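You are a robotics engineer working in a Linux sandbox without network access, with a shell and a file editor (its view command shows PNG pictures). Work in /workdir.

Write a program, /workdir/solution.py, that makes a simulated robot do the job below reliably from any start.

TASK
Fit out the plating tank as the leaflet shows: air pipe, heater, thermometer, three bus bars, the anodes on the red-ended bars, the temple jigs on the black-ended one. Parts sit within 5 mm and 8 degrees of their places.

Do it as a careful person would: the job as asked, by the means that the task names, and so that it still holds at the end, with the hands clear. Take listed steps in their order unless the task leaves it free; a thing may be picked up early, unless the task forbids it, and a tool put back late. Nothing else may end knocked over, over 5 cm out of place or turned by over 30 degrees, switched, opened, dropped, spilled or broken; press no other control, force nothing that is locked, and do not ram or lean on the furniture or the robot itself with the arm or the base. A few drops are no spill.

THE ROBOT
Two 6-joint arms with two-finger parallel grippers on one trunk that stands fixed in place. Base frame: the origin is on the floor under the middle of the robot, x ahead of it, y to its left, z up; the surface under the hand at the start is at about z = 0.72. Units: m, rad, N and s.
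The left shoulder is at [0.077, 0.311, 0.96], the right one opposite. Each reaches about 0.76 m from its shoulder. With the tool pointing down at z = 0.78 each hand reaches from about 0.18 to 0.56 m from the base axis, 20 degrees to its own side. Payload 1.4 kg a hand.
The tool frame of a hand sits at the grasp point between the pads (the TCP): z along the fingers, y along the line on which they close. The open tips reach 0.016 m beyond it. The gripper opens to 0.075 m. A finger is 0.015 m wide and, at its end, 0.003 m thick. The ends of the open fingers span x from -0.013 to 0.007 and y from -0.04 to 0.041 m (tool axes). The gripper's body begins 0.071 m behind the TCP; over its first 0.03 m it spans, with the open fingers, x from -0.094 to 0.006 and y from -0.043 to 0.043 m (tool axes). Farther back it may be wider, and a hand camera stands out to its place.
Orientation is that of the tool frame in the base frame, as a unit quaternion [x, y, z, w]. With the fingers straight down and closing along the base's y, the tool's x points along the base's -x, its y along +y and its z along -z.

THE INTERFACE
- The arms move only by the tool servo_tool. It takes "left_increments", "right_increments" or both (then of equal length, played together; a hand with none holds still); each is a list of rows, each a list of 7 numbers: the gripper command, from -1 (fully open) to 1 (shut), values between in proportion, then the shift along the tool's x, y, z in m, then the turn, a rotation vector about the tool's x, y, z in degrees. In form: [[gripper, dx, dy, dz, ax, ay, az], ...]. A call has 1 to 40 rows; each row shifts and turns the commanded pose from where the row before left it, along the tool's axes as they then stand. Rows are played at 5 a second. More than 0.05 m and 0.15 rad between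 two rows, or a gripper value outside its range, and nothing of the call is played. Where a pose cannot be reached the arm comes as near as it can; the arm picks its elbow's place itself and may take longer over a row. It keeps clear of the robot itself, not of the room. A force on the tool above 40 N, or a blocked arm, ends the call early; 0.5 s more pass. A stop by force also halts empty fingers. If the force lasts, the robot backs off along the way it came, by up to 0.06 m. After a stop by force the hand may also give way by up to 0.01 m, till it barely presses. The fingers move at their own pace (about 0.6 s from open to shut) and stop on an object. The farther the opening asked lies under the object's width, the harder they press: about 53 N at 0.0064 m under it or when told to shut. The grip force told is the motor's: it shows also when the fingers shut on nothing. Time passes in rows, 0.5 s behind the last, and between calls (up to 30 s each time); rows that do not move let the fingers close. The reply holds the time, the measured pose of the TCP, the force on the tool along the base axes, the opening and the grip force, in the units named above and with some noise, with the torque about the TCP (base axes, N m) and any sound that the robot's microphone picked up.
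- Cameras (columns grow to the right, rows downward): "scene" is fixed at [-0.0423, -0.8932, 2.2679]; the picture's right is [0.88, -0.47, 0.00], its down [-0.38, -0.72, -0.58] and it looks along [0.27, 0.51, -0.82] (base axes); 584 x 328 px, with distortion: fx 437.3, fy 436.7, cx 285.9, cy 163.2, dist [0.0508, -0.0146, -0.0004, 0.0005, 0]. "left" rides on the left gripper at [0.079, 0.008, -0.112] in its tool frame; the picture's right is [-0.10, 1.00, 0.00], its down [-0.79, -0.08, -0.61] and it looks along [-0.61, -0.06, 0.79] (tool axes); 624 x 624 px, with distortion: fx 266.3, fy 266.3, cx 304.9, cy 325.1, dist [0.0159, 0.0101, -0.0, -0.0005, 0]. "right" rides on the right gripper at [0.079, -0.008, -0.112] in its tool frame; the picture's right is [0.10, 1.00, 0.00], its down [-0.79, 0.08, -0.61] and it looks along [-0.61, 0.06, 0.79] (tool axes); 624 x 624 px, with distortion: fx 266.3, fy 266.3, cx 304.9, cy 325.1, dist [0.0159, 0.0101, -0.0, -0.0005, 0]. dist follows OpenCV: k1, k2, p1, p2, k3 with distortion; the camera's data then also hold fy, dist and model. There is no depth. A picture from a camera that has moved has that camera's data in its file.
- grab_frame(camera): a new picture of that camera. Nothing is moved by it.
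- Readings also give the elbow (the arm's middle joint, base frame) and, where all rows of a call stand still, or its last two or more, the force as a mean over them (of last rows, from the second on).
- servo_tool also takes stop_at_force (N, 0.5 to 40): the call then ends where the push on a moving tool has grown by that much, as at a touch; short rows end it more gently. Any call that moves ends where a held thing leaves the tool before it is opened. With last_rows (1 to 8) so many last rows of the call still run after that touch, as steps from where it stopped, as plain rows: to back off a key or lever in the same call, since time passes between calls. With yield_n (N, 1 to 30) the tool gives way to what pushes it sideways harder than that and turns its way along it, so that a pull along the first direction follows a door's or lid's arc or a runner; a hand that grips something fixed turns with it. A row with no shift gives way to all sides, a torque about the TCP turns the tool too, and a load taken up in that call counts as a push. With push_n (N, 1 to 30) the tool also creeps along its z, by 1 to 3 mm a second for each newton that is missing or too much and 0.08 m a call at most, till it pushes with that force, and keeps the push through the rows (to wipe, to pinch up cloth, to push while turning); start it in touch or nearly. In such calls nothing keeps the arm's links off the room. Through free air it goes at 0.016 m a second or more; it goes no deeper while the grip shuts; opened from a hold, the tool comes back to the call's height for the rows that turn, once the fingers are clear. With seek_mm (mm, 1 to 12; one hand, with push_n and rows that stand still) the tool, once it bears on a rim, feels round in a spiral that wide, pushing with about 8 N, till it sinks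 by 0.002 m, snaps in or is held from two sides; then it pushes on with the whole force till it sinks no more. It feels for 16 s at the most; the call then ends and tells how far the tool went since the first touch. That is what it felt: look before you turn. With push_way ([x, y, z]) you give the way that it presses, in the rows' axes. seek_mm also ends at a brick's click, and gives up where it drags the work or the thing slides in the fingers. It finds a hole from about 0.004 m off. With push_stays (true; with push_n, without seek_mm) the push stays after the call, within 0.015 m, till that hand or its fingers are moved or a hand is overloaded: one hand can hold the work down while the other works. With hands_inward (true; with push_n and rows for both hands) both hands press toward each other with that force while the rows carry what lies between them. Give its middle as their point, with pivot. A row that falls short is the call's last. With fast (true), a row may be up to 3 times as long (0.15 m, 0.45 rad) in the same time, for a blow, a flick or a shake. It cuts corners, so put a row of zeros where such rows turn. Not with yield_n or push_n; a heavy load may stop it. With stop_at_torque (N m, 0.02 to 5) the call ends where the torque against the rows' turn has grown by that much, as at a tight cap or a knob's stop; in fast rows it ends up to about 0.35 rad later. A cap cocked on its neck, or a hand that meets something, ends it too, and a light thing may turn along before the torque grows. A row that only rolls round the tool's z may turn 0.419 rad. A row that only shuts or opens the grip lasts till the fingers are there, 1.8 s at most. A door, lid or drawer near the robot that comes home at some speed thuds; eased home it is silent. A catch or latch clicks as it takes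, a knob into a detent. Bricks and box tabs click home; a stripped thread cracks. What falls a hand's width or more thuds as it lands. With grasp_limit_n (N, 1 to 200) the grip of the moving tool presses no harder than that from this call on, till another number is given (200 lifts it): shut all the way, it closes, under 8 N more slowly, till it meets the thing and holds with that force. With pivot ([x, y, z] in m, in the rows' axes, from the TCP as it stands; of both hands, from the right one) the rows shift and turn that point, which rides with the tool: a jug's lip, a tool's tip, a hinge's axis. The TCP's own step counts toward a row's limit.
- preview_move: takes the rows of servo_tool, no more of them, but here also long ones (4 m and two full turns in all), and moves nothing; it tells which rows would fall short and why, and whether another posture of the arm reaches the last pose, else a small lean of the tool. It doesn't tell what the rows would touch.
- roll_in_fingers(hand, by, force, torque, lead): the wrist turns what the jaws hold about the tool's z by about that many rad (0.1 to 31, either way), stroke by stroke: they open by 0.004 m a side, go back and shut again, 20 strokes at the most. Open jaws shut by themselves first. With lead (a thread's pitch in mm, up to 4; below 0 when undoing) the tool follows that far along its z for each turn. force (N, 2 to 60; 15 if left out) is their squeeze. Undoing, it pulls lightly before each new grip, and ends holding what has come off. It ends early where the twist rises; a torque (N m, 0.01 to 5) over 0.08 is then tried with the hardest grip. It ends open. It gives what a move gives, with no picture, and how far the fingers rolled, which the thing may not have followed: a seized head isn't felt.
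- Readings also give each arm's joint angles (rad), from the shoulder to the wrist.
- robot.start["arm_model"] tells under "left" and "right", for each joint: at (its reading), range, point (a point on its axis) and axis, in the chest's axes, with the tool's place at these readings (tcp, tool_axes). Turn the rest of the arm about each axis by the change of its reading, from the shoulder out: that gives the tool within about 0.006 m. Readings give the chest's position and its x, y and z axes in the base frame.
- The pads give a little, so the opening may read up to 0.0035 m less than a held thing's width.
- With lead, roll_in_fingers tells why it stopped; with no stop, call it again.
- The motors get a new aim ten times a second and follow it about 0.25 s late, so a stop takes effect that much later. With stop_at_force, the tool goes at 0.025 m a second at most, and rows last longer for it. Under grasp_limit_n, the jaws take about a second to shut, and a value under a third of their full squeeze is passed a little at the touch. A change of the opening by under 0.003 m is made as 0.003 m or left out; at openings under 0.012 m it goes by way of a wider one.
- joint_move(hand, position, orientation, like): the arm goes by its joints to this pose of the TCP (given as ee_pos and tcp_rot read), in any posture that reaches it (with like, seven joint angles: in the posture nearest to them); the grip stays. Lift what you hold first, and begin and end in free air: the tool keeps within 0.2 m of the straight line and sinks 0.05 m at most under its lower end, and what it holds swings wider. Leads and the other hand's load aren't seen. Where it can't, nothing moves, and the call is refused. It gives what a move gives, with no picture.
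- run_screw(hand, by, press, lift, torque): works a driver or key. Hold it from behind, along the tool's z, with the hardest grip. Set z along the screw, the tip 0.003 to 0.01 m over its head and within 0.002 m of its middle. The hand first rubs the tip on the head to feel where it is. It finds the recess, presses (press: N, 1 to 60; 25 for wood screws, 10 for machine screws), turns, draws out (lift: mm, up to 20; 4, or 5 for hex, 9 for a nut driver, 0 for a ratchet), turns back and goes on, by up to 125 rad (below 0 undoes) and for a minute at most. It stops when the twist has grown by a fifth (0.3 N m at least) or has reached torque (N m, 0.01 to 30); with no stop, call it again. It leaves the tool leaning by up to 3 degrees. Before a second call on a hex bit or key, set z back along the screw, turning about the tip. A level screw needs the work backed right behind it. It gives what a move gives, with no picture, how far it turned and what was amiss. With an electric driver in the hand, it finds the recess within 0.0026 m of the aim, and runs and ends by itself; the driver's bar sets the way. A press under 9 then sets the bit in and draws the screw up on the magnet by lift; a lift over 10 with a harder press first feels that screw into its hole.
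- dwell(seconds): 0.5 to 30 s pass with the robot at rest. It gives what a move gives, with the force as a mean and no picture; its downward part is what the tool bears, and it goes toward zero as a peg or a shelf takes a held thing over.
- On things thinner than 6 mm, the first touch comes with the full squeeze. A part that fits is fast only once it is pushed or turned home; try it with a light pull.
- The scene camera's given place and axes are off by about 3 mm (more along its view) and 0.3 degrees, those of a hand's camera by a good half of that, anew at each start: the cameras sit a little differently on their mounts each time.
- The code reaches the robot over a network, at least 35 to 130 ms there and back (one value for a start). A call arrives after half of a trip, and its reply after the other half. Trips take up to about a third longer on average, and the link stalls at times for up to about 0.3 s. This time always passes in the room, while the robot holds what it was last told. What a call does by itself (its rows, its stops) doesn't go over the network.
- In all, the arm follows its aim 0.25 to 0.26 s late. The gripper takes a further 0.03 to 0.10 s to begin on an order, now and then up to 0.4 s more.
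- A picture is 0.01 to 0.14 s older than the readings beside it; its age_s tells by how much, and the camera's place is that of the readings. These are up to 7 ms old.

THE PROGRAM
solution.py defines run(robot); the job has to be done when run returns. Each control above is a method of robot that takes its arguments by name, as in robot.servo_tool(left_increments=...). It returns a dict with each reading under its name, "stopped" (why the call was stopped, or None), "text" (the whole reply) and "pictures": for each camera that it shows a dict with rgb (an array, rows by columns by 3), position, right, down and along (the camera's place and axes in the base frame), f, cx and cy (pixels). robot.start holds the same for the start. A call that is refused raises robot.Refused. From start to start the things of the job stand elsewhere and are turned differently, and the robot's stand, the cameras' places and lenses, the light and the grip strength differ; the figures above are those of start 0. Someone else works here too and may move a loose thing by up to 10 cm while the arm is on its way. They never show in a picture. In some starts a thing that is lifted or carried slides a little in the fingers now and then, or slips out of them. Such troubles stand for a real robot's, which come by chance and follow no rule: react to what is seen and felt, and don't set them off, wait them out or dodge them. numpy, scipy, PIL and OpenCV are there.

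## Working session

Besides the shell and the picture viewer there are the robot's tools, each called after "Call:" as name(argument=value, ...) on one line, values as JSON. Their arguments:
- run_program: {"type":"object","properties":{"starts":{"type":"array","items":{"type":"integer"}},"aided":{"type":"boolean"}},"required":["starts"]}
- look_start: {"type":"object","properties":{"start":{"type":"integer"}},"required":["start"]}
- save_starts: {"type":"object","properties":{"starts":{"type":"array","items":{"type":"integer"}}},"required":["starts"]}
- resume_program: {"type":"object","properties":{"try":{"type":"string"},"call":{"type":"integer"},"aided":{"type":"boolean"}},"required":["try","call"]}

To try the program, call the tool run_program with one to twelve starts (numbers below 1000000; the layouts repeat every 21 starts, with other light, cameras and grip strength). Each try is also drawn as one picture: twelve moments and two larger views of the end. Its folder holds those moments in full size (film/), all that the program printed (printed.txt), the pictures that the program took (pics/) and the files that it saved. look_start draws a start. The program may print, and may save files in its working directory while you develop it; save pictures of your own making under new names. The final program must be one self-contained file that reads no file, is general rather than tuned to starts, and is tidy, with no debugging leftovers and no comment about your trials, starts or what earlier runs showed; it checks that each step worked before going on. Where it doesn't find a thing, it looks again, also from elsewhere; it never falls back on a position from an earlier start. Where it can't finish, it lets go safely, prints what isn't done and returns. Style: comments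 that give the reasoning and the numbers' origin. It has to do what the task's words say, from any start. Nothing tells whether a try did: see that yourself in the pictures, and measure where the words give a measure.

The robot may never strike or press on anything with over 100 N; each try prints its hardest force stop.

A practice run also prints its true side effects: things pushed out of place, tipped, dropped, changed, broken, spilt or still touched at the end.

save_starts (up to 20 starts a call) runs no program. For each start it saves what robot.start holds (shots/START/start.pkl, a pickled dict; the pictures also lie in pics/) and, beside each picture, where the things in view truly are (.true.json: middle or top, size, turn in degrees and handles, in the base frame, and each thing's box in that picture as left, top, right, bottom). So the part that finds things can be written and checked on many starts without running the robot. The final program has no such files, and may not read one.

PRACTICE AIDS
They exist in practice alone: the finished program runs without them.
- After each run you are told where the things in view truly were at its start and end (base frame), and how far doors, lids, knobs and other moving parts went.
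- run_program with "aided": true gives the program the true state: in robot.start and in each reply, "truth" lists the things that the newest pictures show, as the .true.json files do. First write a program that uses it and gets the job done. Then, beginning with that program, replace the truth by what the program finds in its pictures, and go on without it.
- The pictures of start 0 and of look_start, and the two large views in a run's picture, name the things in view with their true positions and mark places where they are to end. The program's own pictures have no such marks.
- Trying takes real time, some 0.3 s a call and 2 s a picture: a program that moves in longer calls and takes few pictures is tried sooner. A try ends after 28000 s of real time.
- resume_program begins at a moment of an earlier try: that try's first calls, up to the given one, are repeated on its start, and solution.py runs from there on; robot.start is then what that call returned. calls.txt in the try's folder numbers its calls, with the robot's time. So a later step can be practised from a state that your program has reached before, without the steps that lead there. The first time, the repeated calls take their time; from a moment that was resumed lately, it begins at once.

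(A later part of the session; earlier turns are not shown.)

```bash
cd /workdir && cat src/00_header.py src/10_geometry.py src/20_models.py src/25_kinds.py
```

```text
"""Fits out the plating tank as its leaflet shows.

The order is the leaflet's: air pipe, heater, thermometer, the three bus bars (red, black,
red), four anodes on the red-ended bars and two jigs on the black-ended one.

The parts fit to about a millimetre, but the hands truly lie millimetres and degrees from
where they are read. So every fine move is made by sight: edge models of all things are
fitted to the hand cameras' pictures, which show the part in the hand and its seat at once.
Each step is looked at before the next begins. A thing that has been moved, has slid in the
fingers or has fallen is looked for again and taken afresh.

The file reads from the bottom up: Job has the steps, Planner chooses hands, grips and ways,
Scene and Hunt find and measure things, Arm moves, and Belief keeps what is known.
Poses are 4 x 4 matrices in metres. Plain lengths are in mm and plain angles in degrees,
unless a comment says otherwise."""
import collections
import contextlib
import functools
import itertools

import cv2
import numpy as np
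from scipy.linalg import block_diag
from scipy.spatial import ConvexHull, cKDTree
from scipy.spatial.transform import Rotation

MM = 1e-3
TABLE = 0.72


# ---------------------------------------------------------------- rigid poses

def pose(R=np.eye(3), p=(0, 0, 0)):
    M = np.eye(4)
    M[:3, :3], M[:3, 3] = R, p
    return M


def shift(x=0.0, y=0.0, z=0.0):
    """A pure shift, in millimetres."""
    return pose(p=np.array([x, y, z]) * MM)


def rot(vector):
    return cv2.Rodrigues(np.asarray(vector, float))[0]


def rotvec(R):
    return Rotation.from_matrix(R[:3, :3]).as_rotvec()


def turn(axis, degrees):
    """A pure turn about 'x', 'y' or 'z'."""
    return pose(rot(np.eye(3)["xyz".index(axis)] * np.radians(degrees)))


def inv(M):
    return pose(M[:3, :3].T, -M[:3, :3].T @ M[:3, 3])


def apply(M, points):
    return np.asarray(points) @ M[:3, :3].T + M[:3, 3]


def unit(v):
    return v / np.maximum(np.linalg.norm(v, axis=-1, keepdims=True), 1e-12)


def screw(x):
    """The pose reached by the small motion x = (shift, turn); for one motion or many."""
    v, w = x[..., :3], x[..., 3:]
    M = np.zeros(x.shape[:-1] + (4, 4))
    M[..., :3, :3], M[..., 3, 3] = Rotation.from_rotvec(w).as_matrix(), 1
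    M[..., :3, 3] = v + np.cross(w, v / 2 + np.cross(w, v) / 6)
    return M


def adjoint(M):
    """The matrix that takes a small motion from M's own frame to the frame outside."""
    A = np.kron(np.eye(2), M[:3, :3])
    A[:3, 3:] = np.cross(M[:3, 3], M[:3, :3].T).T
    return A


def between(A, B, share):
    """The pose that share of the straight way from A to B."""
    D = inv(A) @ B
    return A @ pose(rot(share * rotvec(D)), share * D[:3, 3])


def slack(x, y, z, about_x, about_y, about_z):
    """Standard deviations of a pose, given in mm and degrees."""
    return np.r_[np.array([x, y, z]) * MM, np.radians([about_x, about_y, about_z])]


def table_slack(place, yaw):
    """The same, for a thing that stands flat on the table."""
    return slack(place, place, 0.1, 0.1, 0.1, yaw)


def angle_between(A, B):
    return np.degrees(np.linalg.norm(rotvec(A[:3, :3].T @ B[:3, :3])))


def distance(A, B):
    return np.linalg.norm(A[:3, 3] - B[:3, 3])


def yaw_of(M):
    return np.degrees(np.arctan2(M[1, 0], M[0, 0]))


def on_table(x, y, yaw):
    return pose(p=(x, y, TABLE)) @ turn("z", yaw)


# --------------------------------------------------------------------- shapes

class Solid:
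    """The convex hull of some points (mm), with sample points along its edges.

    A sample is (point, tangent, radius, two face normals). Its radius is zero on a
    crease; on a cylinder it is the signed way from the axis out to the outline."""

    def __init__(self, points, creases=True):
        self.corners = np.array(points, float) * MM
        planes = ConvexHull(self.corners).equations
        first = [i for i, p in enumerate(planes) if (planes[:i, :3] @ p[:3] < 1 - 1e-7).all()]
        self.planes = planes[first]
        self.samples = []
        if creases:
            on = np.abs(self.corners @ self.planes[:, :3].T + self.planes[:, 3]) < 1e-7
            for i, j in itertools.combinations(range(len(on)), 2):
                faces = self.planes[on[i] & on[j], :3]
                if len(faces) == 2:
                    self.samples += line(points[i], points[j], 0, *faces)


def line(a, b, radius=0, n1=(0, 0, 0), n2=(0, 0, 0), step=2.5):
    a, b = np.array(a, float), np.array(b, float)
    count = max(1, int(np.linalg.norm(b - a) / step + 0.37))
    return [np.r_[(a + (b - a) * (k + 0.5) / count) * MM, unit(b - a), radius * MM, n1, n2]
            for k in range(count)]


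def spokes(axis, count):
    e1 = unit(np.cross(axis, np.eye(3)[np.argmin(np.abs(axis) + [0, 0.01, 0.02])]))
    t = np.arange(count)[:, None] * 2 * np.pi / count
    return np.cos(t) * e1 + np.sin(t) * np.cross(axis, e1)


def circle(centre, radius, axis=(0, 0, 1)):
    return [np.r_[(np.array(centre) + radius * e) * MM, np.cross(axis, e), np.zeros(7)]
            for e in spokes(np.array(axis, float), max(10, int(2.6 * radius + 0.37)))]


def ball(centre, radius):
    """Outline samples of a sphere: from any side, some of them make up its lower half."""
    return [np.r_[np.array(centre) * MM, unit(e + [0, 0, rise]), radius * MM, np.zeros(6)]
            for rise in (-0.8, 0, 0.8) for e in spokes(np.array([0, 0, 1.0]), 6)]


def box(x, y, z, creases=True):
    return Solid(list(itertools.product(x, y, z)), creases)


def prism(x, outline, creases=True):
    """An outline in (y, z), drawn out from x[0] to x[1]."""
    return Solid([(a, y, z) for a in x for y, z in outline], creases)


def rod(a, b, radius, rims=""):
    a, b = np.array(a, float), np.array(b, float)
    axis = unit(b - a)
    solid = Solid([end + radius * e for end in (a, b) for e in spokes(axis, 10)], False)
    solid.samples = line(a, b, radius) + line(a, b, -radius)
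    if "a" in rims:
        solid.samples += circle(a, radius, -axis)
    if "b" in rims:
        solid.samples += circle(b, radius, axis)
    return solid


class Shape:
    """A union of solids, plus marks (edge samples that belong to no solid), less upright holes (x, y, radius)."""

    def __init__(self, solids, marks=(), holes=()):
        self.solids, self.holes = solids, np.array(holes) * MM
        self.planes = np.tile([0, 0, 1.0, -1e3], (len(solids), 12, 1))
        for row, solid in zip(self.planes, solids):
            row[:len(solid.planes)] = solid.planes
        self.centres = np.array([s.corners.mean(0) for s in solids])
        self.radii = np.array([np.linalg.norm(s.corners - c, axis=1).max()
                               for s, c in zip(solids, self.centres)])
        self.corners = np.vstack([s.corners for s in solids])
        samples = np.array([x for s in solids for x in s.samples] + list(marks)).reshape(-1, 13)
        # A seam between two flush solids is no edge. Of the four quadrants round
        # a true edge, one (convex) or three (concave) are filled.
        p, n1, n2 = samples[:, :3], samples[:, 7:10], samples[:, 10:]
        a, b = unit(n1 - n2), unit(n1 + n2)
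        side1 = unit(n1 - n2 * (n1 * n2).sum(1, keepdims=True)) - 0.3 * n2
        side2 = unit(n2 - n1 * (n1 * n2).sum(1, keepdims=True)) - 0.3 * n1
        filled = sum((self.depth(p + 0.2 * MM * d) < 0).astype(int) for d in (side1, side2, b))
        self.samples = samples[(filled % 2 == 0) | ~a.any(1), :7]
        self.probes = np.vstack([samples[::2, [0, 1, 2, 6]], np.c_[self.corners, 0 * self.corners[:, 0]]])
        self.low, self.high = self.corners.min(0), self.corners.max(0)
        self.centre, self.size = (self.low + self.high) / 2, np.linalg.norm(self.high - self.low) / 2

    def depth(self, points):
        """A lower bound of each point's distance from the shape; below zero inside."""
        planes = self.planes.transpose(1, 0, 2).reshape(-1, 4)
        d = planes[:, :3] @ points.T + planes[:, 3:]
        d = d.reshape(12, len(self.solids), len(points)).max(0).min(0)
        for x, y, radius in self.holes:
            d = np.maximum(d, radius - np.hypot(points[:, 0] - x, points[:, 1] - y))
        return d

    def hides(self, eye, points, grow=-0.25 * MM):
        """Which of the points this shape hides from the eye (all in its own frame)."""
        rays, to = points - eye, self.centres - eye
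        t = np.clip(rays @ to.T / (rays * rays).sum(1, keepdims=True), 0, 1)
        miss = (to * to).sum(1) - 2 * t * (rays @ to.T) + t * t * (rays * rays).sum(1, keepdims=True)
        i, s = np.nonzero(miss < (self.radii + abs(grow)) ** 2)
        slope = np.einsum("nfk,nk->nf", self.planes[s, :, :3], rays[i])
        t = -(self.planes[..., :3] @ eye + self.planes[..., 3] - grow)[s] / np.where(slope == 0, 1e-12, slope)
        enter = np.where(slope < 0, t, 0).max(1)
        leave = np.where(slope >= 0, t, 1).min(1)
        hidden = np.zeros(len(points), bool)
        hidden[i[np.maximum(enter, 0) < np.minimum(leave, 1)]] = True
        return hidden


def clearance(these, those, enough=20 * MM):
    """The narrowest gap between two lists of (shape, pose), counted up to enough."""
    least = enough
    for (a, A), (b, B) in itertools.product(these, those):
        if np.linalg.norm(apply(A, a.centre) - apply(B, b.centre)) > a.size + b.size + least:
            continue
        for probe, solid, M in ((a, b, inv(B) @ A), (b, a, inv(A) @ B)):
            points, radius = apply(M, probe.probes[:, :3]), np.abs(probe.probes[:, 3])
            near = np.maximum(solid.low - points, points - solid.high).max(1) < least + radius
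            if near.any():
                least = min(least, (solid.depth(points[near]) - radius[near]).min())
    return least
# --------------------------------------------------------- models of the things
#
# All sizes are in mm. They were measured by fitting these very models to hand-camera
# pictures from many sides, and are good to about 0.3 mm. In every thing's own frame x
# runs along its long side to the robot's right, y away from the robot and z up.

def both(low, high):
    """A range and its mirror image."""
    return (low, high), (-low, -high)


def tank_shape():
    """Walls with three chamfered notches at each end, two sockets, six studs on the floor."""
    solids, holes = [box((-125, 125), (-75, 75), (0, 7.8))], [(-111, 26, 6.7), (111, 26, 3.4)]
    for s in (-1, 1):
        end = (s * 125, s * 133)
        solids += [box((-125, 125), (s * 75, s * 83), (0, 118)), box(end, (-83, 83), (0, 110)),
                   box((s * 99, s * 125), (15, 36.8), (102, 118))]
        for t in (-1, 1):
            for outline in ([(3.6, 110), (3.6, 116), (5.6, 118), (42.4, 118), (44.4, 116), (44.4, 110)],
                            [(51.6, 110), (51.6, 116), (53.6, 118), (83, 118), (83, 110)]):
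                solids.append(prism(end, [(t * y, z) for y, z in outline]))
        stud = [(0, 7.8), (0, 12.8), (3.5, 17.7), (7, 17.7), (7, 7.8)]
        solids += [prism((x - 6, x + 6), [(s * (30.3 + a), z) for a, z in stud]) for x in (-50, 50)]
        solids.append(Solid([(s * (86.2 + a), y, z) for y in (-8, 8) for a, z in stud]))
    return Shape(solids, [mark for x, y, radius in holes for mark in circle((x, y, 118), radius)], holes)


def stand_shape(half_length):
    """Two rails, as thick as a bus bar, on four posts."""
    post = half_length - 7.5
    solids = [box((-half_length, half_length), (-59.7, 59.7), (0, 11.5))]
    for y in (-35, 35):
        solids.append(box((-post, post), (y - 3, y + 3), (102.4, 117.5)))
        solids += [box(x, (y - 7.7, y + 7.7), (11.5, 119.7)) for x in both(post, half_length - 0.2)]
    return Shape(solids)


def holder_shape():
    solids = [box((-54.8, 54.8), (-29.8, 29.8), (0, 11.6)), box((-47.3, 47.3), (-15.8, 15.8), (82.1, 103.7))]
    solids += [box(x, (-15.8, 15.8), (11.6, 103.7)) for x in both(47.3, 54.8)]
    return Shape(solids, holes=[(-25, 0, 6.7), (25, 0, 3.4)])


def rest_shape():
    solids = [box((-104, 104), (-43.7, 43.7), (0, 4.6))]
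    for x in both(96, 104):
        solids.append(box(x, (-43.7, 43.7), (4.6, 12.3)))
        solids += [box(x, y, (12.3, 17.9)) for y in both(5.4, 24.6) + both(35.4, 43.7)]
    return Shape(solids)


def hook(strap):
    """Tab, bridge, strap and chamfered lip. The origin is where the bridge rests on a bar."""
    x = (-8.9, 8.9)
    return [box(x, (-2.8, 2.8), (3, 27.8)), box(x, (-6.9, 6.9), (0, 3)), box(x, (4, 6.9), (-strap, 0)),
            prism(x, [(-4, 0), (-6.9, 0), (-6.9, -13.6), (-4, -8.8)])]


def upright(low, high, radius, rims="", x=0, y=0):
    return rod((x, y, low), (x, y, high), radius, rims)


def pipe_shape():
    """A flat loop, its origin under the middle, and a riser with a collar."""
    runs = [(-80, 24, 80, 24), (-108, -24, 80, -24), (-80, -24, -80, 24), (80, -24, 80, 24)]
    riser = [(5.1, 118.8, 4.9, ""), (118.8, 142, 7.9, "ab"), (142, 154.3, 3.5, "b")]
    return Shape([rod((a, b, 5.1), (c, d, 5.1), 4.9) for a, b, c, d in runs]
                 + [upright(*piece, x=-108, y=-24) for piece in riser])


def bar_shape(hook_place=None):
    """A flat bar with end caps. Two white rings, 25 mm apart, mark each hook's place."""
    solids = [box((-136, 136), (-2.9, 2.9), (-7.7, 7.7))]
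    solids += [box(x, (-5.6, 5.6), (-9.3, 9.3)) for x in both(136, 159.3)]
    ring, marks = [(-3.1, -7.7), (-3.1, 7.9), (3.1, 7.9), (3.1, -7.7)], []
    for s, edge in itertools.product((-1, 1), (-13.5, -11.5, 11.5, 13.5) if hook_place else ()):
        for a, b, step in zip(ring, ring[1:], (4, 1, 4)):
            marks += line((s * hook_place + edge, *a), (s * hook_place + edge, *b), step=step)
    return Shape(solids, marks)


def finger_shape(s):
    """A wedge with a straight edge on the camera's side, and its slide. The pad stands out to y = 0."""
    tip, middle, root = ([(x, s * y, z) for x in (back, 6) for y in (1.2, thick)]
                         for z, back, thick in ((16, -5, 3), (-30, -33, 12), (-62, -62, 23)))
    return Shape([Solid(tip + middle), Solid(middle + root),
                  box((-92, 8), (-s * 35, s * 23), (-74, -66)), box((-92, 8), (s * 1.2, s * 23), (-66, -61))])


TANK = tank_shape()
ANODE_STAND = stand_shape(82)
JIG_STAND = stand_shape(74)
HOLDER = holder_shape()
BAR_REST = rest_shape()
PIPE = pipe_shape()
HEATER = Shape([upright(0, 29.6, 11.9, "ab"), upright(29.6, 36, 6.9, "b"), upright(-80, 0, 5.9)],
               ball((0, 0, -80), 5.9))
THERMOMETER = Shape([upright(0, 14, 7.8, "a"), upright(14, 27.8, 13.3, "ab"), upright(-83.3, 0, 2.7)],
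                    ball((0, 0, -83.3), 2.7))
BAR, RED_BAR, BLACK_BAR = bar_shape(), bar_shape(50), bar_shape(60)
ANODE = Shape(hook(46) + [box((-24.8, 24.8), (6.9, 11.9), (-93.8, -24))])
JIG = Shape(hook(93.6) + [box((-52, 52), (6.9, 8.9), (z - 2, z + 2)) for z in (-40, -56, -72, -88)])

# The hand, in the tool frame: fingers, body with motor and wrist, camera on its stick.
FINGERS = finger_shape(1), finger_shape(-1)
PALM = Shape([box((-94, 9), (-44, 44), (-90, -71)), rod((-44, 0, -90), (-44, 0, -200), 31)])
CAMERA = Shape([rod((-15, 0, -125), (79, 0, -118), 12), box((66, 99), (-21, 21), (-135, -104))])
LIMB = Shape([rod((-20, 0, 0), (280, 0, 0), 38)])  # upper arm or forearm

# The furniture, in the base frame: the table, the leaflet on its bench at the back, and
# the shelf that carries the robot's arms.
FURNITURE = Shape([box((280, 950), (-750, 600), (680, 720)), box((685, 950), (-320, 180), (720, 845)),
                   Solid([(x, y, z) for y in (-290, 150) for x, z in ((690, 840), (950, 840), (885, 1110))]),
                   box((-50, 165), (-430, 430), (850, 895))])


def hand_shapes(tool, opening):
    return [(PALM, tool), (FINGERS[0], tool @ shift(y=opening / 2)), (FINGERS[1], tool @ shift(y=-opening / 2))]


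def hand_at(point, azimuth, tilt):
    """The tool at a point (mm), its fingers leaning from straight down toward the azimuth.

    The fingers close level, and the camera is on the side that they point away from."""
    return shift(*point) @ turn("z", azimuth) @ turn("y", 180 - tilt)
# ------------------------------------------------- how each part is handled

JAW_ROOM = 16  # mm by which the open fingers are wider than what they take

# Ways to take a part: tool poses in its frame, the width that the pads meet, how far they open
# for it, and the turn that the part makes as they close.
Holds = collections.namedtuple("Holds", "grips width opening skew", defaults=[np.eye(4)])


class Kind:
    """Lengths are in mm, in the part's own frame.

    The pads close on width at point, from one of the azimuths. way_out leads from the
    seat up into free air and way_in back down. Their rows are (u, v, height, step): a
    place to stop at and the length of the steps that lead there. u counts away from the
    fixture's middle. tips are the points that have to be right on the way. Let go, the
    part tilts by hang and has so much play in its seat. Where the reach is short, it may
    lean toward the robot by one of the leans, about a point pivots[n] below it at stop n."""

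    def __init__(self, point, width, azimuths, way_out, way_in, tips, play, hang=0, leans=(0,), pivots=()):
        self.point, self.width, self.tips = np.array(point) * MM, width, np.array(tips) * MM
        self.way_out, self.way_in = way_out, way_in
        self.play, self.hang, self.leans, self.pivots = play, hang, leans, pivots
        self.alike = [np.eye(4)]  # the turns after which the part looks the same
        usual = [hand_at(point, azimuth, tilt) for azimuth in azimuths for tilt in range(10, 58, 3)]
        # A part that has fallen may have to be taken at any tilt, off the pads' middle, or by the fingertips alone.
        odd = [hand_at(point, azimuth, tilt) @ shift(x, 0, z) for x in (0, -5, 5) for z in (0, -6, -11)
               for azimuth in azimuths for tilt in range(-90, 91, 10)]
        self.holds, self.odd_holds = ([Holds(np.array(grips), width, width + JAW_ROOM)] for grips in (usual, odd))


def straight(*stops):
    return [(0, 0, height, step) for height, step in stops]


def rod_kind(width):
    """Heater and thermometer reach 86 mm into holes with under a millimetre to spare."""
    return Kind((0, 0, 21), width, range(0, 360, 10), straight((9, 3), (96, 8)),
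                straight((108, 3), (93, 3), (76, 2.5), (0, 8)), [(0, 0, -85)], slack(0.5, 0.5, 0.3, 1, 1, 0.1))


def hook_kind(way_down, tip, hang, inward=0, **leaning):
    """A hook passes its bar a little behind its seat, so that strap and plate clear it. Before
    its lip, which is 14 mm long, gets there, it is drawn in until the strap touches the bar.
    It is set upright before it is lifted: aslant, lip and strap would lock on the bar."""
    return Kind((0, 0, 21.5), 17.8, (90,), [(0, 0, 1, 7), (0, 0, 16, 4), (-inward, 1, 26, 5), (-inward, 1, 106, 12)],
                [(-inward, *stop) for stop in way_down] + [(0, -1.5, 22, 5), (0, 0, 0, 3)],
                [tip], slack(2, 0.6, 0.3, 1.3, 0.3, 1), hang, **leaning)


def bar_kind():
    """The far bar lies beyond the reach of an upright hand. Leaning, it still finds its
    notches by their chamfers, and it rights itself when let go. Its upper edge is kept
    clear of the dial and the heater's head first, its lower edge over the notches later."""
    kind = Kind((0, 0, 6), 5.8, (0, 180), straight((12, 4), (45, 12)),
                straight((45, 3), (24, 5), (16, 3), (9, 3), (0, 2.5)), [(-129, 0, -8), (129, 0, -8)],
                slack(2, 0.7, 0.3, 0.6, 0.1, 0.3), leans=range(-28, 35, 2), pivots=(-3, -2, 2, 7, 7.7))
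    faces = kind.holds[0]
    kind.holds += [faces._replace(skew=turn("x", roll)) for roll in (6, 12)]  # for a tank that is very close
    kind.alike += [turn(axis, 180) for axis in "xyz"]
    # The diagonal lies at 69 degrees. A bar that has rolled over by much less is stood up by the
    # closing pads. Otherwise it is taken by its edges, and stood up by a hand that leans toward
    # the robot; for that it may have to be turned end for end.
    kind.odd_holds += [faces._replace(opening=28, skew=turn("x", roll)) for roll in (-45, -30, -15, 15, 30, 45)]
    for roll in (70, 80, 90):
        grips = [turn("x", roll) @ hand_at((0, 0, 0), azimuth, tilt) @ shift(z=z)
                 for azimuth in (0, 180) for tilt in (0, 15, 30) for z in (0, -4, -8)]
        width = 15.4 * np.sin(np.radians(roll)) + 5.8 * np.cos(np.radians(roll))
        kind.odd_holds += [Holds(np.array(grips), width, width + JAW_ROOM, turn("z", yaw)) for yaw in (0, 180)]
    return kind


def stand_kind(u, azimuth):
    """A stand is only drawn along the table, by a free stretch of its near rail. Pushed, it would tip."""
    return Kind((u, -35, 119), 6, (azimuth,), [], straight((0, 3)), [(0, 0, 0)], slack(2, 2, 0.1, 0.1, 0.1, 1))


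KINDS = {
    "anode stand": stand_kind(-4, 0),
    "jig stand": stand_kind(42, 180),
    "air pipe": Kind((-108, -24, 130), 15.8, range(0, 360, 10), straight((25, 8)),
                     straight((125, 4), (60, 12), (20, 8), (0, 3)), [(-80, -24, 0), (80, 24, 0)],
                     slack(1.2, 1.2, 0.3, 0.7, 0.3, 0.8)),
    "heater": rod_kind(23.8),
    "thermometer": rod_kind(26.6),
    "bus bar": bar_kind(),
    "anode": hook_kind([(3.5, 110, 4), (3.5, 42, 10)], (0, 0, -10), -4.7, leans=(0, 4, 8, 12), pivots=(110,)),
    # A jig's wires would graze the heater's head or the dial: it comes down 11 mm farther in.
    "jig": hook_kind([(2, 114, 3), (2, 102, 3), (2, 86, 3), (1.5, 44, 10)], (0, 5, -50), -2.2, inward=11),
}
```

```bash
cd /workdir && cat src/55_arm.py src/65_hunt.py src/70_planner.py
```

```text
# ------------------------------------------------------------------- the arms

class Trouble(Exception):
    """A step did not go as planned."""


class Stuck(Exception):
    """Trying again would not help."""


def raised(M, height):
    return shift(z=height) @ M


def backed_off(tool, way):
    """The hand so far before or after a grip. Level fingers pass a part straight up and down.
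    Rolled by over 20 degrees, one of them lies under it, so the first 38 mm go along their length."""
    along = min(way, 38) if abs(tool[2, 1]) > 0.34 else 0
    return raised(tool @ shift(z=-along), way - along)


def subdivide(poses, step):
    """The poses after the first, with more between them at most step mm or step / 4 degrees apart."""
    result = []
    for A, B in zip(poses, poses[1:]):
        count = int(max(distance(A, B) / MM, 4 * angle_between(A, B)) / step) + 1
        result += [between(A, B, k / count) for k in range(1, count + 1)]
    return result


class Arm:
    """Moves one hand to true poses, as far as the belief knows the arm's errors.

    Three poses are kept in the motors' terms: where they read, where they are meant to
    read (the aim), and the command. The command leads each joint by what its friction
    will cost, and adds trims that are learnt from the misses."""

    DRAG = np.array([1.5, 4, 4, 10, 11, 9]) * 1e-3  # rad by which a joint trails a slow command
    FINGERTIPS = np.array([[0, 0, 8 * MM]])

    def __init__(self, robot, belief, side):
        self.robot, self.side = robot, side
        self.linkage = Linkage(robot.start, side)
        self.links = Links(belief, self.linkage)
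        self.hand = Frame(belief, self.links, np.eye(4), slack(0.5, 0.5, 0.5, 0.2, 0.2, 0.2))
        self.read = self.aim = self.command = self.linkage.tool(self.linkage.at_start)
        self.mount = inv(self.read) @ camera_pose(robot.start["pictures"][side])
        self.camera = Frame(belief, self.hand, self.mount, slack(1.2, 1.2, 2, 0.2, 0.2, 0.2))
        self.lead, self.joint_trim, self.trim = np.zeros(6), np.zeros(6), np.zeros(3)
        self.grip, self.opening = -1.0, robot.start[side + "_grip_width"] / MM
        self.force, self.rides_high = np.zeros(3), 0.0  # the latter: how far above its aim the free hand came to rest
        self.in_step = False  # whether self.command is exactly the robot's own commanded pose
        self.held = self.first_hold = None  # the part in the hand, and its pose there when it was taken

    @property
    def holds_corners(self):
        """Whether the part is held by edges or corners, between which it can roll, rather than by its faces."""
        return self.opening > self.held.kind.width + 3

    def shapes(self):
        """Hand and arm as they stand now."""
        _, points, axes = self.links.chain()
        limbs = [(LIMB, pose(np.c_[way, axes[1], np.cross(way, axes[1])], a))
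                 for a, way in zip(points[1:3], unit(np.diff(points[1:4], axis=0)))]
        return hand_shapes(self.hand.pose, self.opening) + limbs

    def note(self, reply):
        self.read, self.opening = tool_pose(reply, self.side), reply[self.side + "_grip_width"] / MM
        self.force = reply[self.side + "_wrist_force"]
        self.links.read(self.linkage.angles(self.read))

    def wait(self, seconds=0.5):
        self.note(self.robot.dwell(seconds=seconds))

    def picture(self):
        self.wait()
        # A picture's pose has more digits than a reading, so it serves as the reading.
        view = View(self.robot.grab_frame(camera=self.side)["pictures"][self.side])
        self.read = view.pose @ inv(self.mount)
        self.links.read(self.linkage.angles(self.read))
        return view

    def get_in_step(self):
        """Stay where the hand is, by a move after which the commanded pose is known exactly."""
        here = self.read
        self.note(self.robot.joint_move(hand=self.side, position=here[:3, 3].tolist(),
                                        orientation=Rotation.from_matrix(here[:3, :3]).as_quat().tolist(),
                                        like=self.linkage.readings(self.linkage.angles(here)).tolist()))
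        self.aim, self.command, self.in_step = here, here, True

    def play(self, commands, pace, **options):
        """Command these poses in turn, at pace mm a row. False if the robot stopped short."""
        way = [self.command] + subdivide([self.command] + commands, pace)
        for first in range(0, len(way) - 1, 40):
            stretch = way[first:first + 41]
            steps = [inv(A) @ B for A, B in zip(stretch, stretch[1:])]
            rows = [[self.grip, *D[:3, 3].tolist(), *np.degrees(rotvec(D)).tolist()] for D in steps]
            reply = self.robot.servo_tool(**{self.side + "_increments": rows}, **options)
            self.note(reply)
            if reply["stopped"]:
                # The robot leaves its command on the way, as far along as the tool got, unless it says otherwise.
                on_the_way = min(stretch[:1] + subdivide(stretch, 1), key=lambda M: distance(M, self.read))
                self.command = self.read if "now the measured" in reply["stopped"] else on_the_way
                self.aim, self.in_step = self.read, False
                return False
            self.command = stretch[-1]
        return True

    def aim_at(self, tool):
        """Make this true pose the aim, and return the command for it."""
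        q = self.links.motors_for(tool @ inv(self.hand.value))
        self.lead = (self.lead + 4 * (q - self.linkage.angles(self.aim)) / self.DRAG).clip(-1, 1)
        self.aim = self.linkage.tool(q)
        return pose(p=self.trim) @ self.linkage.tool(q + self.lead * self.DRAG + self.joint_trim)

    def miss(self, points):
        """The way from where these points of the hand are to their aim."""
        return apply(self.aim, points) - apply(self.read, points)

    def trim_wrist(self, gain):
        """Take back a share of the last miss in direction, and return that miss (rad)."""
        miss = self.linkage.angles(self.aim) - self.links.q
        miss = np.array([miss[1:4].sum(), miss[4], miss[5]])  # the three pitches add up
        self.joint_trim[3:] += gain * miss.clip(-0.03, 0.03)
        return np.abs(miss).max()

    def go(self, tools, pace=30):
        """Straight from pose to pose, through free air. What it falls short by is mostly sag, and starts the trims."""
        self.trim, self.joint_trim = np.zeros(3), np.zeros(6)
        if not self.play([self.aim_at(tool) for tool in tools], pace):
            raise Trouble("the %s arm was stopped on its way" % self.side)
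        self.trim_wrist(0.8)
        self.rides_high = max(0.0, self.read[2, 3] - self.aim[2, 3])

    def step_to(self, tool, points):
        """One short, slow step that takes back 0.4 of the last miss of these points.

        Each step scatters by about half a millimetre, so taking back more would only add noise."""
        self.trim = (self.trim + 0.4 * self.miss(points).mean(0).clip(-3 * MM, 3 * MM)).clip(-10 * MM, 10 * MM)
        return self.play([self.aim_at(tool)], 12, stop_at_force=40)

    def settle(self, tool, points, within):
        """In free air, turn the hand to this pose and bring these points to within so many mm."""
        for _ in range(5):
            self.step_to(tool, points)
            if self.trim_wrist(0.4) < 0.012 and np.linalg.norm(self.miss(points), axis=1).max() < within * MM:
                break

    def is_held_back(self, way):
        """Whether something holds the rising hand down or the sinking hand up.

        Friction alone reads as up to 4 N, and the heaviest part adds as much. A hard touch gives 9 N at
        4 mm above the command; one at the far end of a long part is softer, and shows only in the height."""
        if way[2] > -0.5:
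            return way[2] > 0.5 and self.force[2] < -9
        trimmed = self.linkage.tool(self.linkage.angles(self.aim) + self.joint_trim)
        above = self.read[2, 3] - trimmed[2, 3] - self.trim[2]
        return above > (3.5 * MM if self.force[2] > 5 else 6.5 * MM + self.rides_high)

    def creep(self, start, end, points, step):
        """From one pose to the next in short steps. False, and no longer pressing, if the hand is held back."""
        way, free = unit(apply(end, points).mean(0) - apply(start, points).mean(0)), self.trim
        for tool in subdivide([start, end], step):
            for again in range(4):
                moving = self.step_to(tool, points)
                lag = self.miss(points).mean(0) @ way
                if not moving or (again and lag > 2.5 * MM and self.is_held_back(way)):
                    self.trim, self.aim = free, self.read
                    self.play([self.aim_at(self.hand.pose)], 12)
                    return False
                if lag < 3 * MM:
                    break
            free = self.trim if lag < 1.5 * MM else free
        return True

    def open_to(self, width):
        """Set the fingers; 0 shuts them with full force."""
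        self.grip = float(np.clip(1 - width / 37.5, -1, 1))
        self.play([self.command] * 2, 12)
# ------------------------------------------------------ finding a fallen part

class Hunt:
    """Looks for a part in any attitude, in several pictures of the spot where it was lost.

    Only edges that no known thing accounts for are counted. Poses are kept in the frame of
    the nearest fixture, since that is what each camera has just been measured against."""

    LEVELS = 2, 13, 122  # mm: the table; floors and base plates; rims, rails and bars

    def __init__(self, scene, part, seats):
        self.scene, self.part, self.shape, self.seats, self.views = scene, part, part.shape, seats, []
        self.spot = apply(part.pose, part.shape.centre)
        self.fixture = min(scene.fixtures, key=lambda f: f.shape.depth(apply(inv(f.pose), [self.spot]))[0])
        self.last = inv(self.fixture.pose) @ part.pose
        self.random = np.random.default_rng(0)

    def local(self, shapes):
        return [(shape, inv(self.fixture.pose) @ M) for shape, M in shapes]

    def add(self, view, camera):
        scene = self.scene
        view.pose = inv(self.fixture.pose) @ camera.pose
        things, arms = self.local(scene.shapes()), self.local(sum((arm.shapes() for arm in scene.arms), []))
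        view.forget(view.visible(things + arms))
        self.views.append((view, things + arms))

    def seeds(self):
        """Attitudes at each level. Whatever topples does so about its long axis x, and only then turns far."""
        for roll, yaw, level in itertools.product(range(-105, 106, 15), range(-180, 180, 15), self.LEVELS):
            if abs(roll) >= 60 or abs(yaw) <= 45:
                M = turn("z", yaw_of(self.last) + yaw) @ turn("x", roll)
                middle = apply(self.last, self.shape.centre) - apply(M, self.shape.centre)
                yield pose(p=(*middle[:2], level * MM - apply(M, self.shape.corners)[:, 2].min())) @ M

    def shown(self, M, blinds=True):
        """For each picture, the part's edge samples in it. Edges that fall together count once."""
        for view, others in self.views:
            samples = view.visible([(self.shape, M)], others if blinds else ())
            cells = np.round(view.outline(samples)[1] / 2.5) @ [1, 1000]
            yield view, samples[np.sort(np.unique(cells, return_index=True)[1])]

    def best_of(self, M, poses, blur, blinds=True):
        """Of these poses near M, the one whose edges the pictures show best, with its score."""
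        total = np.zeros(len(poses))
        for view, samples in self.shown(M, blinds):
            if len(samples):
                local = moved(samples[::len(samples) // 60 + 1], inv(M))
                total += len(samples) * view.scores(local, poses, view.response(blur))
        return total.max(), poses[total.argmax()]

    def hits(self, M):
        return np.concatenate([view.hits(samples) for view, samples in self.shown(M)])

    def likeliest(self, radius):
        """The best pose: from a coarse grid first, then from ever finer random tries round the best ones."""
        line = np.arange(-radius, radius, 7 * MM)
        shifts = np.array([pose(p=(x, y, 0)) for x in line for y in line if np.hypot(x, y) < radius])
        seated = [inv(self.fixture.pose) @ seat.pose @ turn("x", self.part.kind.hang) for seat in self.seats]
        best = [self.best_of(M, shifts @ M, 4, False) for M in self.seeds()]
        middle, things = pose(p=self.shape.centre), self.local(self.scene.shapes() + [(FURNITURE, np.eye(4))])
        best += [(np.inf, self.best_of(M, shifts @ M, 3)[1]) for M in seated if distance(M, self.last) < 2 * radius]
        levers = np.sqrt(self.shape.size ** 2 - (self.shape.high - self.shape.centre) ** 2)  # about each of its axes
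        for keep, size in ((80, 4), (40, 3), (20, 2), (12, 2), (8, 1.3), (5, 0.8), (5, 0.5)):
            spread = size * MM * np.r_[1, 1, 1, 1 / levers]
            tries = middle @ screw(spread * self.random.normal(size=(800, 6))) @ inv(middle)
            resting = (M for _, M in sorted(best, key=lambda b: -b[0])  # on something, and not in it
                       if abs(clearance([(self.shape, M)], things)) < (3 + 2 * size) * MM)
            best = [self.best_of(M, M @ tries, max(size, 1)) for M in [*itertools.islice(resting, keep), *seated]]
        return max((M for _, M in best), key=self.merit)

    def merit(self, M):
        return (self.hits(M) - 0.4).sum()

    def share(self, M):
        """The share of the part's edges that the pictures show. A few edges alone prove little."""
        hits = self.hits(M)
        return hits.sum() / max(len(hits), 4 * FEWEST_SAMPLES)

    def search(self):
        """Whether the part is found near the spot or, failing a sure find, farther off. If so, the belief is told."""
        part, M = self.part, self.likeliest(0.1)
        if self.share(M) < SURE:
            M = max(M, self.likeliest(0.22), key=self.merit)
        if self.share(M) < SEEN - 0.06:
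            return False
        M = min((M @ flip for flip in part.kind.alike), key=lambda M: angle_between(M, self.last))
        part.assume(self.fixture, M, slack(1.5, 1.5, 1.5, 2, 2, 2))
        part.seat, part.lost = min(self.seats, key=lambda seat: distance(seat.pose, part.pose)), False
        if not part.astray:
            part.hand_to(part.seat.fixture)
        return True
# ------------------------------------------------------------------- planning

# Which arm takes a part by which grip of its Holds to which seat, and how far it leans there.
Plan = collections.namedtuple("Plan", "cost arm grip width opening skew lean seat")


def poses_in(seat, kind, lean):
    # A leaning bar cannot sink as far into its notches: 0.1 mm less a degree.
    poses = [seat.pose @ shift(u * np.sign(seat.u), v, height) for u, v, height, _ in kind.way_in]
    for stop, depth in enumerate(kind.pivots):
        depth = depth if lean > 0 else kind.pivots[-1]  # leaning away, its lower edge is the near one throughout
        short = max(0, 0.1 * abs(lean) - kind.way_in[stop][2])
        poses[stop] = poses[stop] @ shift(z=short - depth) @ turn("x", lean) @ shift(z=depth)
    return poses


class Planner:
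    def __init__(self, scene):
        self.scene = scene

    def obstacles(self, without):
        return self.scene.shapes(without) + [(FURNITURE, np.eye(4))]

    def escape(self, part):
        """A way out for a part that is astray: a sidestep, then up or along its own length to above the rims.

        Returns the poses, and whether that way is free."""
        M, obstacles = part.pose, self.scene.shapes([part])
        rise = max(25 * MM, TABLE + 130 * MM - apply(M, part.shape.corners)[:, 2].min())
        ways = [(pose(p=side * MM * M[:3, 1] + (0, 0, 4 * MM)) @ M, pose(p=side * MM * M[:3, 1] + rise * along) @ M)
                for side in (0, -4, 4, -8, 8, -12, 12) for along in [np.eye(3)[2]] + [M[:3, 2]] * int(M[2, 2] > 0.7)]
        gaps = np.array([[clearance([(part.shape, between(A, B, share))], obstacles, 3 * MM)
                          for share in np.linspace(0, 1, int(rise / (6 * MM)) + 2)] for A, B in ways])
        best = np.argmax(gaps.mean(1) + gaps.min(1) - [0.1 * distance(A, M) for A, _ in ways])
        # Errors may put the part a little inside what it leans on. But it must not lift what lies above it.
        return [M, *ways[best]], gaps[best].min() > min(0, clearance([(part.shape, M)], obstacles)) - 3 * MM

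    def way_out(self, part, source, skew=np.eye(4)):
        """The part's poses from a seat, or from where it is, into free air; and the step lengths between them."""
        if source is part and part.astray:
            return [M @ skew for M in self.escape(part)[0]], (3, 6)
        kind, start = part.kind, source.pose @ skew
        outward = np.sign((part.seat if source is part else source).u)
        poses = [start @ turn("x", -kind.hang) @ shift(u * outward, v, height) for u, v, height, _ in kind.way_out]
        return [start] + poses, [stop[3] for stop in kind.way_out]

    def transfer(self, part, seat, source=None):
        """The best plan to take the part to the seat, or None. The source is as for way_out; none means a hand."""
        kind, arms, choices, options = part.kind, self.scene.arms, part.kind.holds, []
        if source is None:
            arms = [arm for arm in arms if arm.held is part]
            choices = [Holds(inv(part.value)[None], arms[0].opening, arms[0].opening + JAW_ROOM)]
        elif source is part and part.astray:
            choices = kind.odd_holds if self.escape(part)[1] else []
        ways = [self.way_out(part, source, holds.skew)[0] if source else [] for holds in choices]
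        for arm, (k, (grips, width, opening, skew)), lean in itertools.product(arms, enumerate(choices), kind.leans):
            tools = np.array(ways[k] + poses_in(seat, kind, lean))[:, None] @ grips
            margin = arm.links.margin(tools).min(0)
            wrist_yaw = np.degrees(np.abs(arm.linkage.angles(tools)[..., 4])).max(0)
            # Prefer a hand that is near upright, has the part in the middle of its pads and need
            # not tip it, and that is straight on its arm and well inside its range.
            costs = (np.abs(np.degrees(np.arccos(-grips[:, 2, 2])) - 25) / 10
                     + np.linalg.norm(grips[:, :3, 3] - kind.point, axis=1) / (4 * MM)
                     + (np.degrees(np.arccos(skew[2, 2])) + abs(lean)) / 5
                     + wrist_yaw / 30 + ((0.035 - margin).clip(0) / 0.012) ** 2)
            options += [(Plan(costs[i], arm, grips[i], width, opening, skew, lean, seat), i, k, tools[-1, i])
                        for i in np.flatnonzero(margin > (6 * MM if source else 2 * MM))]
        obstacles, best = self.obstacles([part]), None

        def gap(tool, opening):
            """The fingertips should keep 4 mm from things, the rest of the hand 12 mm."""
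            return min(3 * clearance(hand_shapes(tool, opening)[1:], obstacles, 4 * MM),
                       clearance([(PALM, tool), (CAMERA, tool)], obstacles, 12 * MM))

        @functools.cache
        def gap_at_source(i, k):
            least, holds = 12 * MM, choices[k]
            for way in (0, 30, 60, 100) if source else ():
                least = least > 0 and min(least, gap(backed_off(ways[k][0] @ holds.grips[i], way), holds.opening))
            return least

        for plan, i, k, seated in sorted(options, key=lambda option: option[0].cost):
            if best and plan.cost > best.cost:
                break
            least = gap_at_source(i, k) > 0 and min(gap_at_source(i, k), gap(seated, plan.width + JAW_ROOM))
            plan = plan._replace(cost=plan.cost + (12 * MM - least) / (2 * MM))
            if least > 0 and (not best or plan.cost < best.cost):
                best = plan
        return best

    def route(self, arm, goal):
        """Tool poses from where the hand is to the goal: up by the shoulder, across by the joints, down."""
        start, root = arm.hand.pose, arm.links.root
        obstacles = self.obstacles([arm.held])
        obstacles += [s for other in self.scene.arms if other is not arm
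                      for s in other.shapes() + [(CAMERA, other.hand.pose)]]

        def gap(tool):
            load = [(arm.held.shape, tool @ arm.held.value)] if arm.held else []
            return clearance(hand_shapes(tool, arm.opening) + [(CAMERA, tool)] + load, obstacles, 25 * MM)

        def lifted(tool, height):
            q = arm.linkage.angles(inv(root) @ tool)
            angle = max(0, height - tool[2, 3]) / np.linalg.norm(tool[:2, 3] - root[:2, 3] - arm.linkage.base[:2])
            return arm.links.nearest(q + angle * np.array([0, -1, 0, 0.5, 0, 0]))

        best, ends = (-np.inf, None), [(tool, gap(tool)) for tool in (start, goal)]
        for height in (0, 0.94, 0.97, 1.0, 1.03, 1.06, 1.1):
            corners = [lifted(start, 0), lifted(start, height), lifted(goal, height), lifted(goal, 0)]
            way = [root @ arm.linkage.tool(a + (b - a) * share) for a, b in zip(corners, corners[1:])
                   for share in np.linspace(0, 1, int(np.abs(b - a).max() / 0.04) + 2)[1:] if (a != b).any()]
            way = way or [start]
            # The gap may be as narrow as it is at either end, and must widen from there.
            spare = min(gap(tool) - min(20 * MM, *(g + 0.15 * distance(tool, end) - MM for end, g in ends))
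                        for tool in way)
            best = max(best, (spare, way), key=lambda option: option[0])
            if spare >= 0:
                break
        if best[0] < -12 * MM:
            raise Trouble("no free way for the %s hand" % arm.side)
        return best[1]
```

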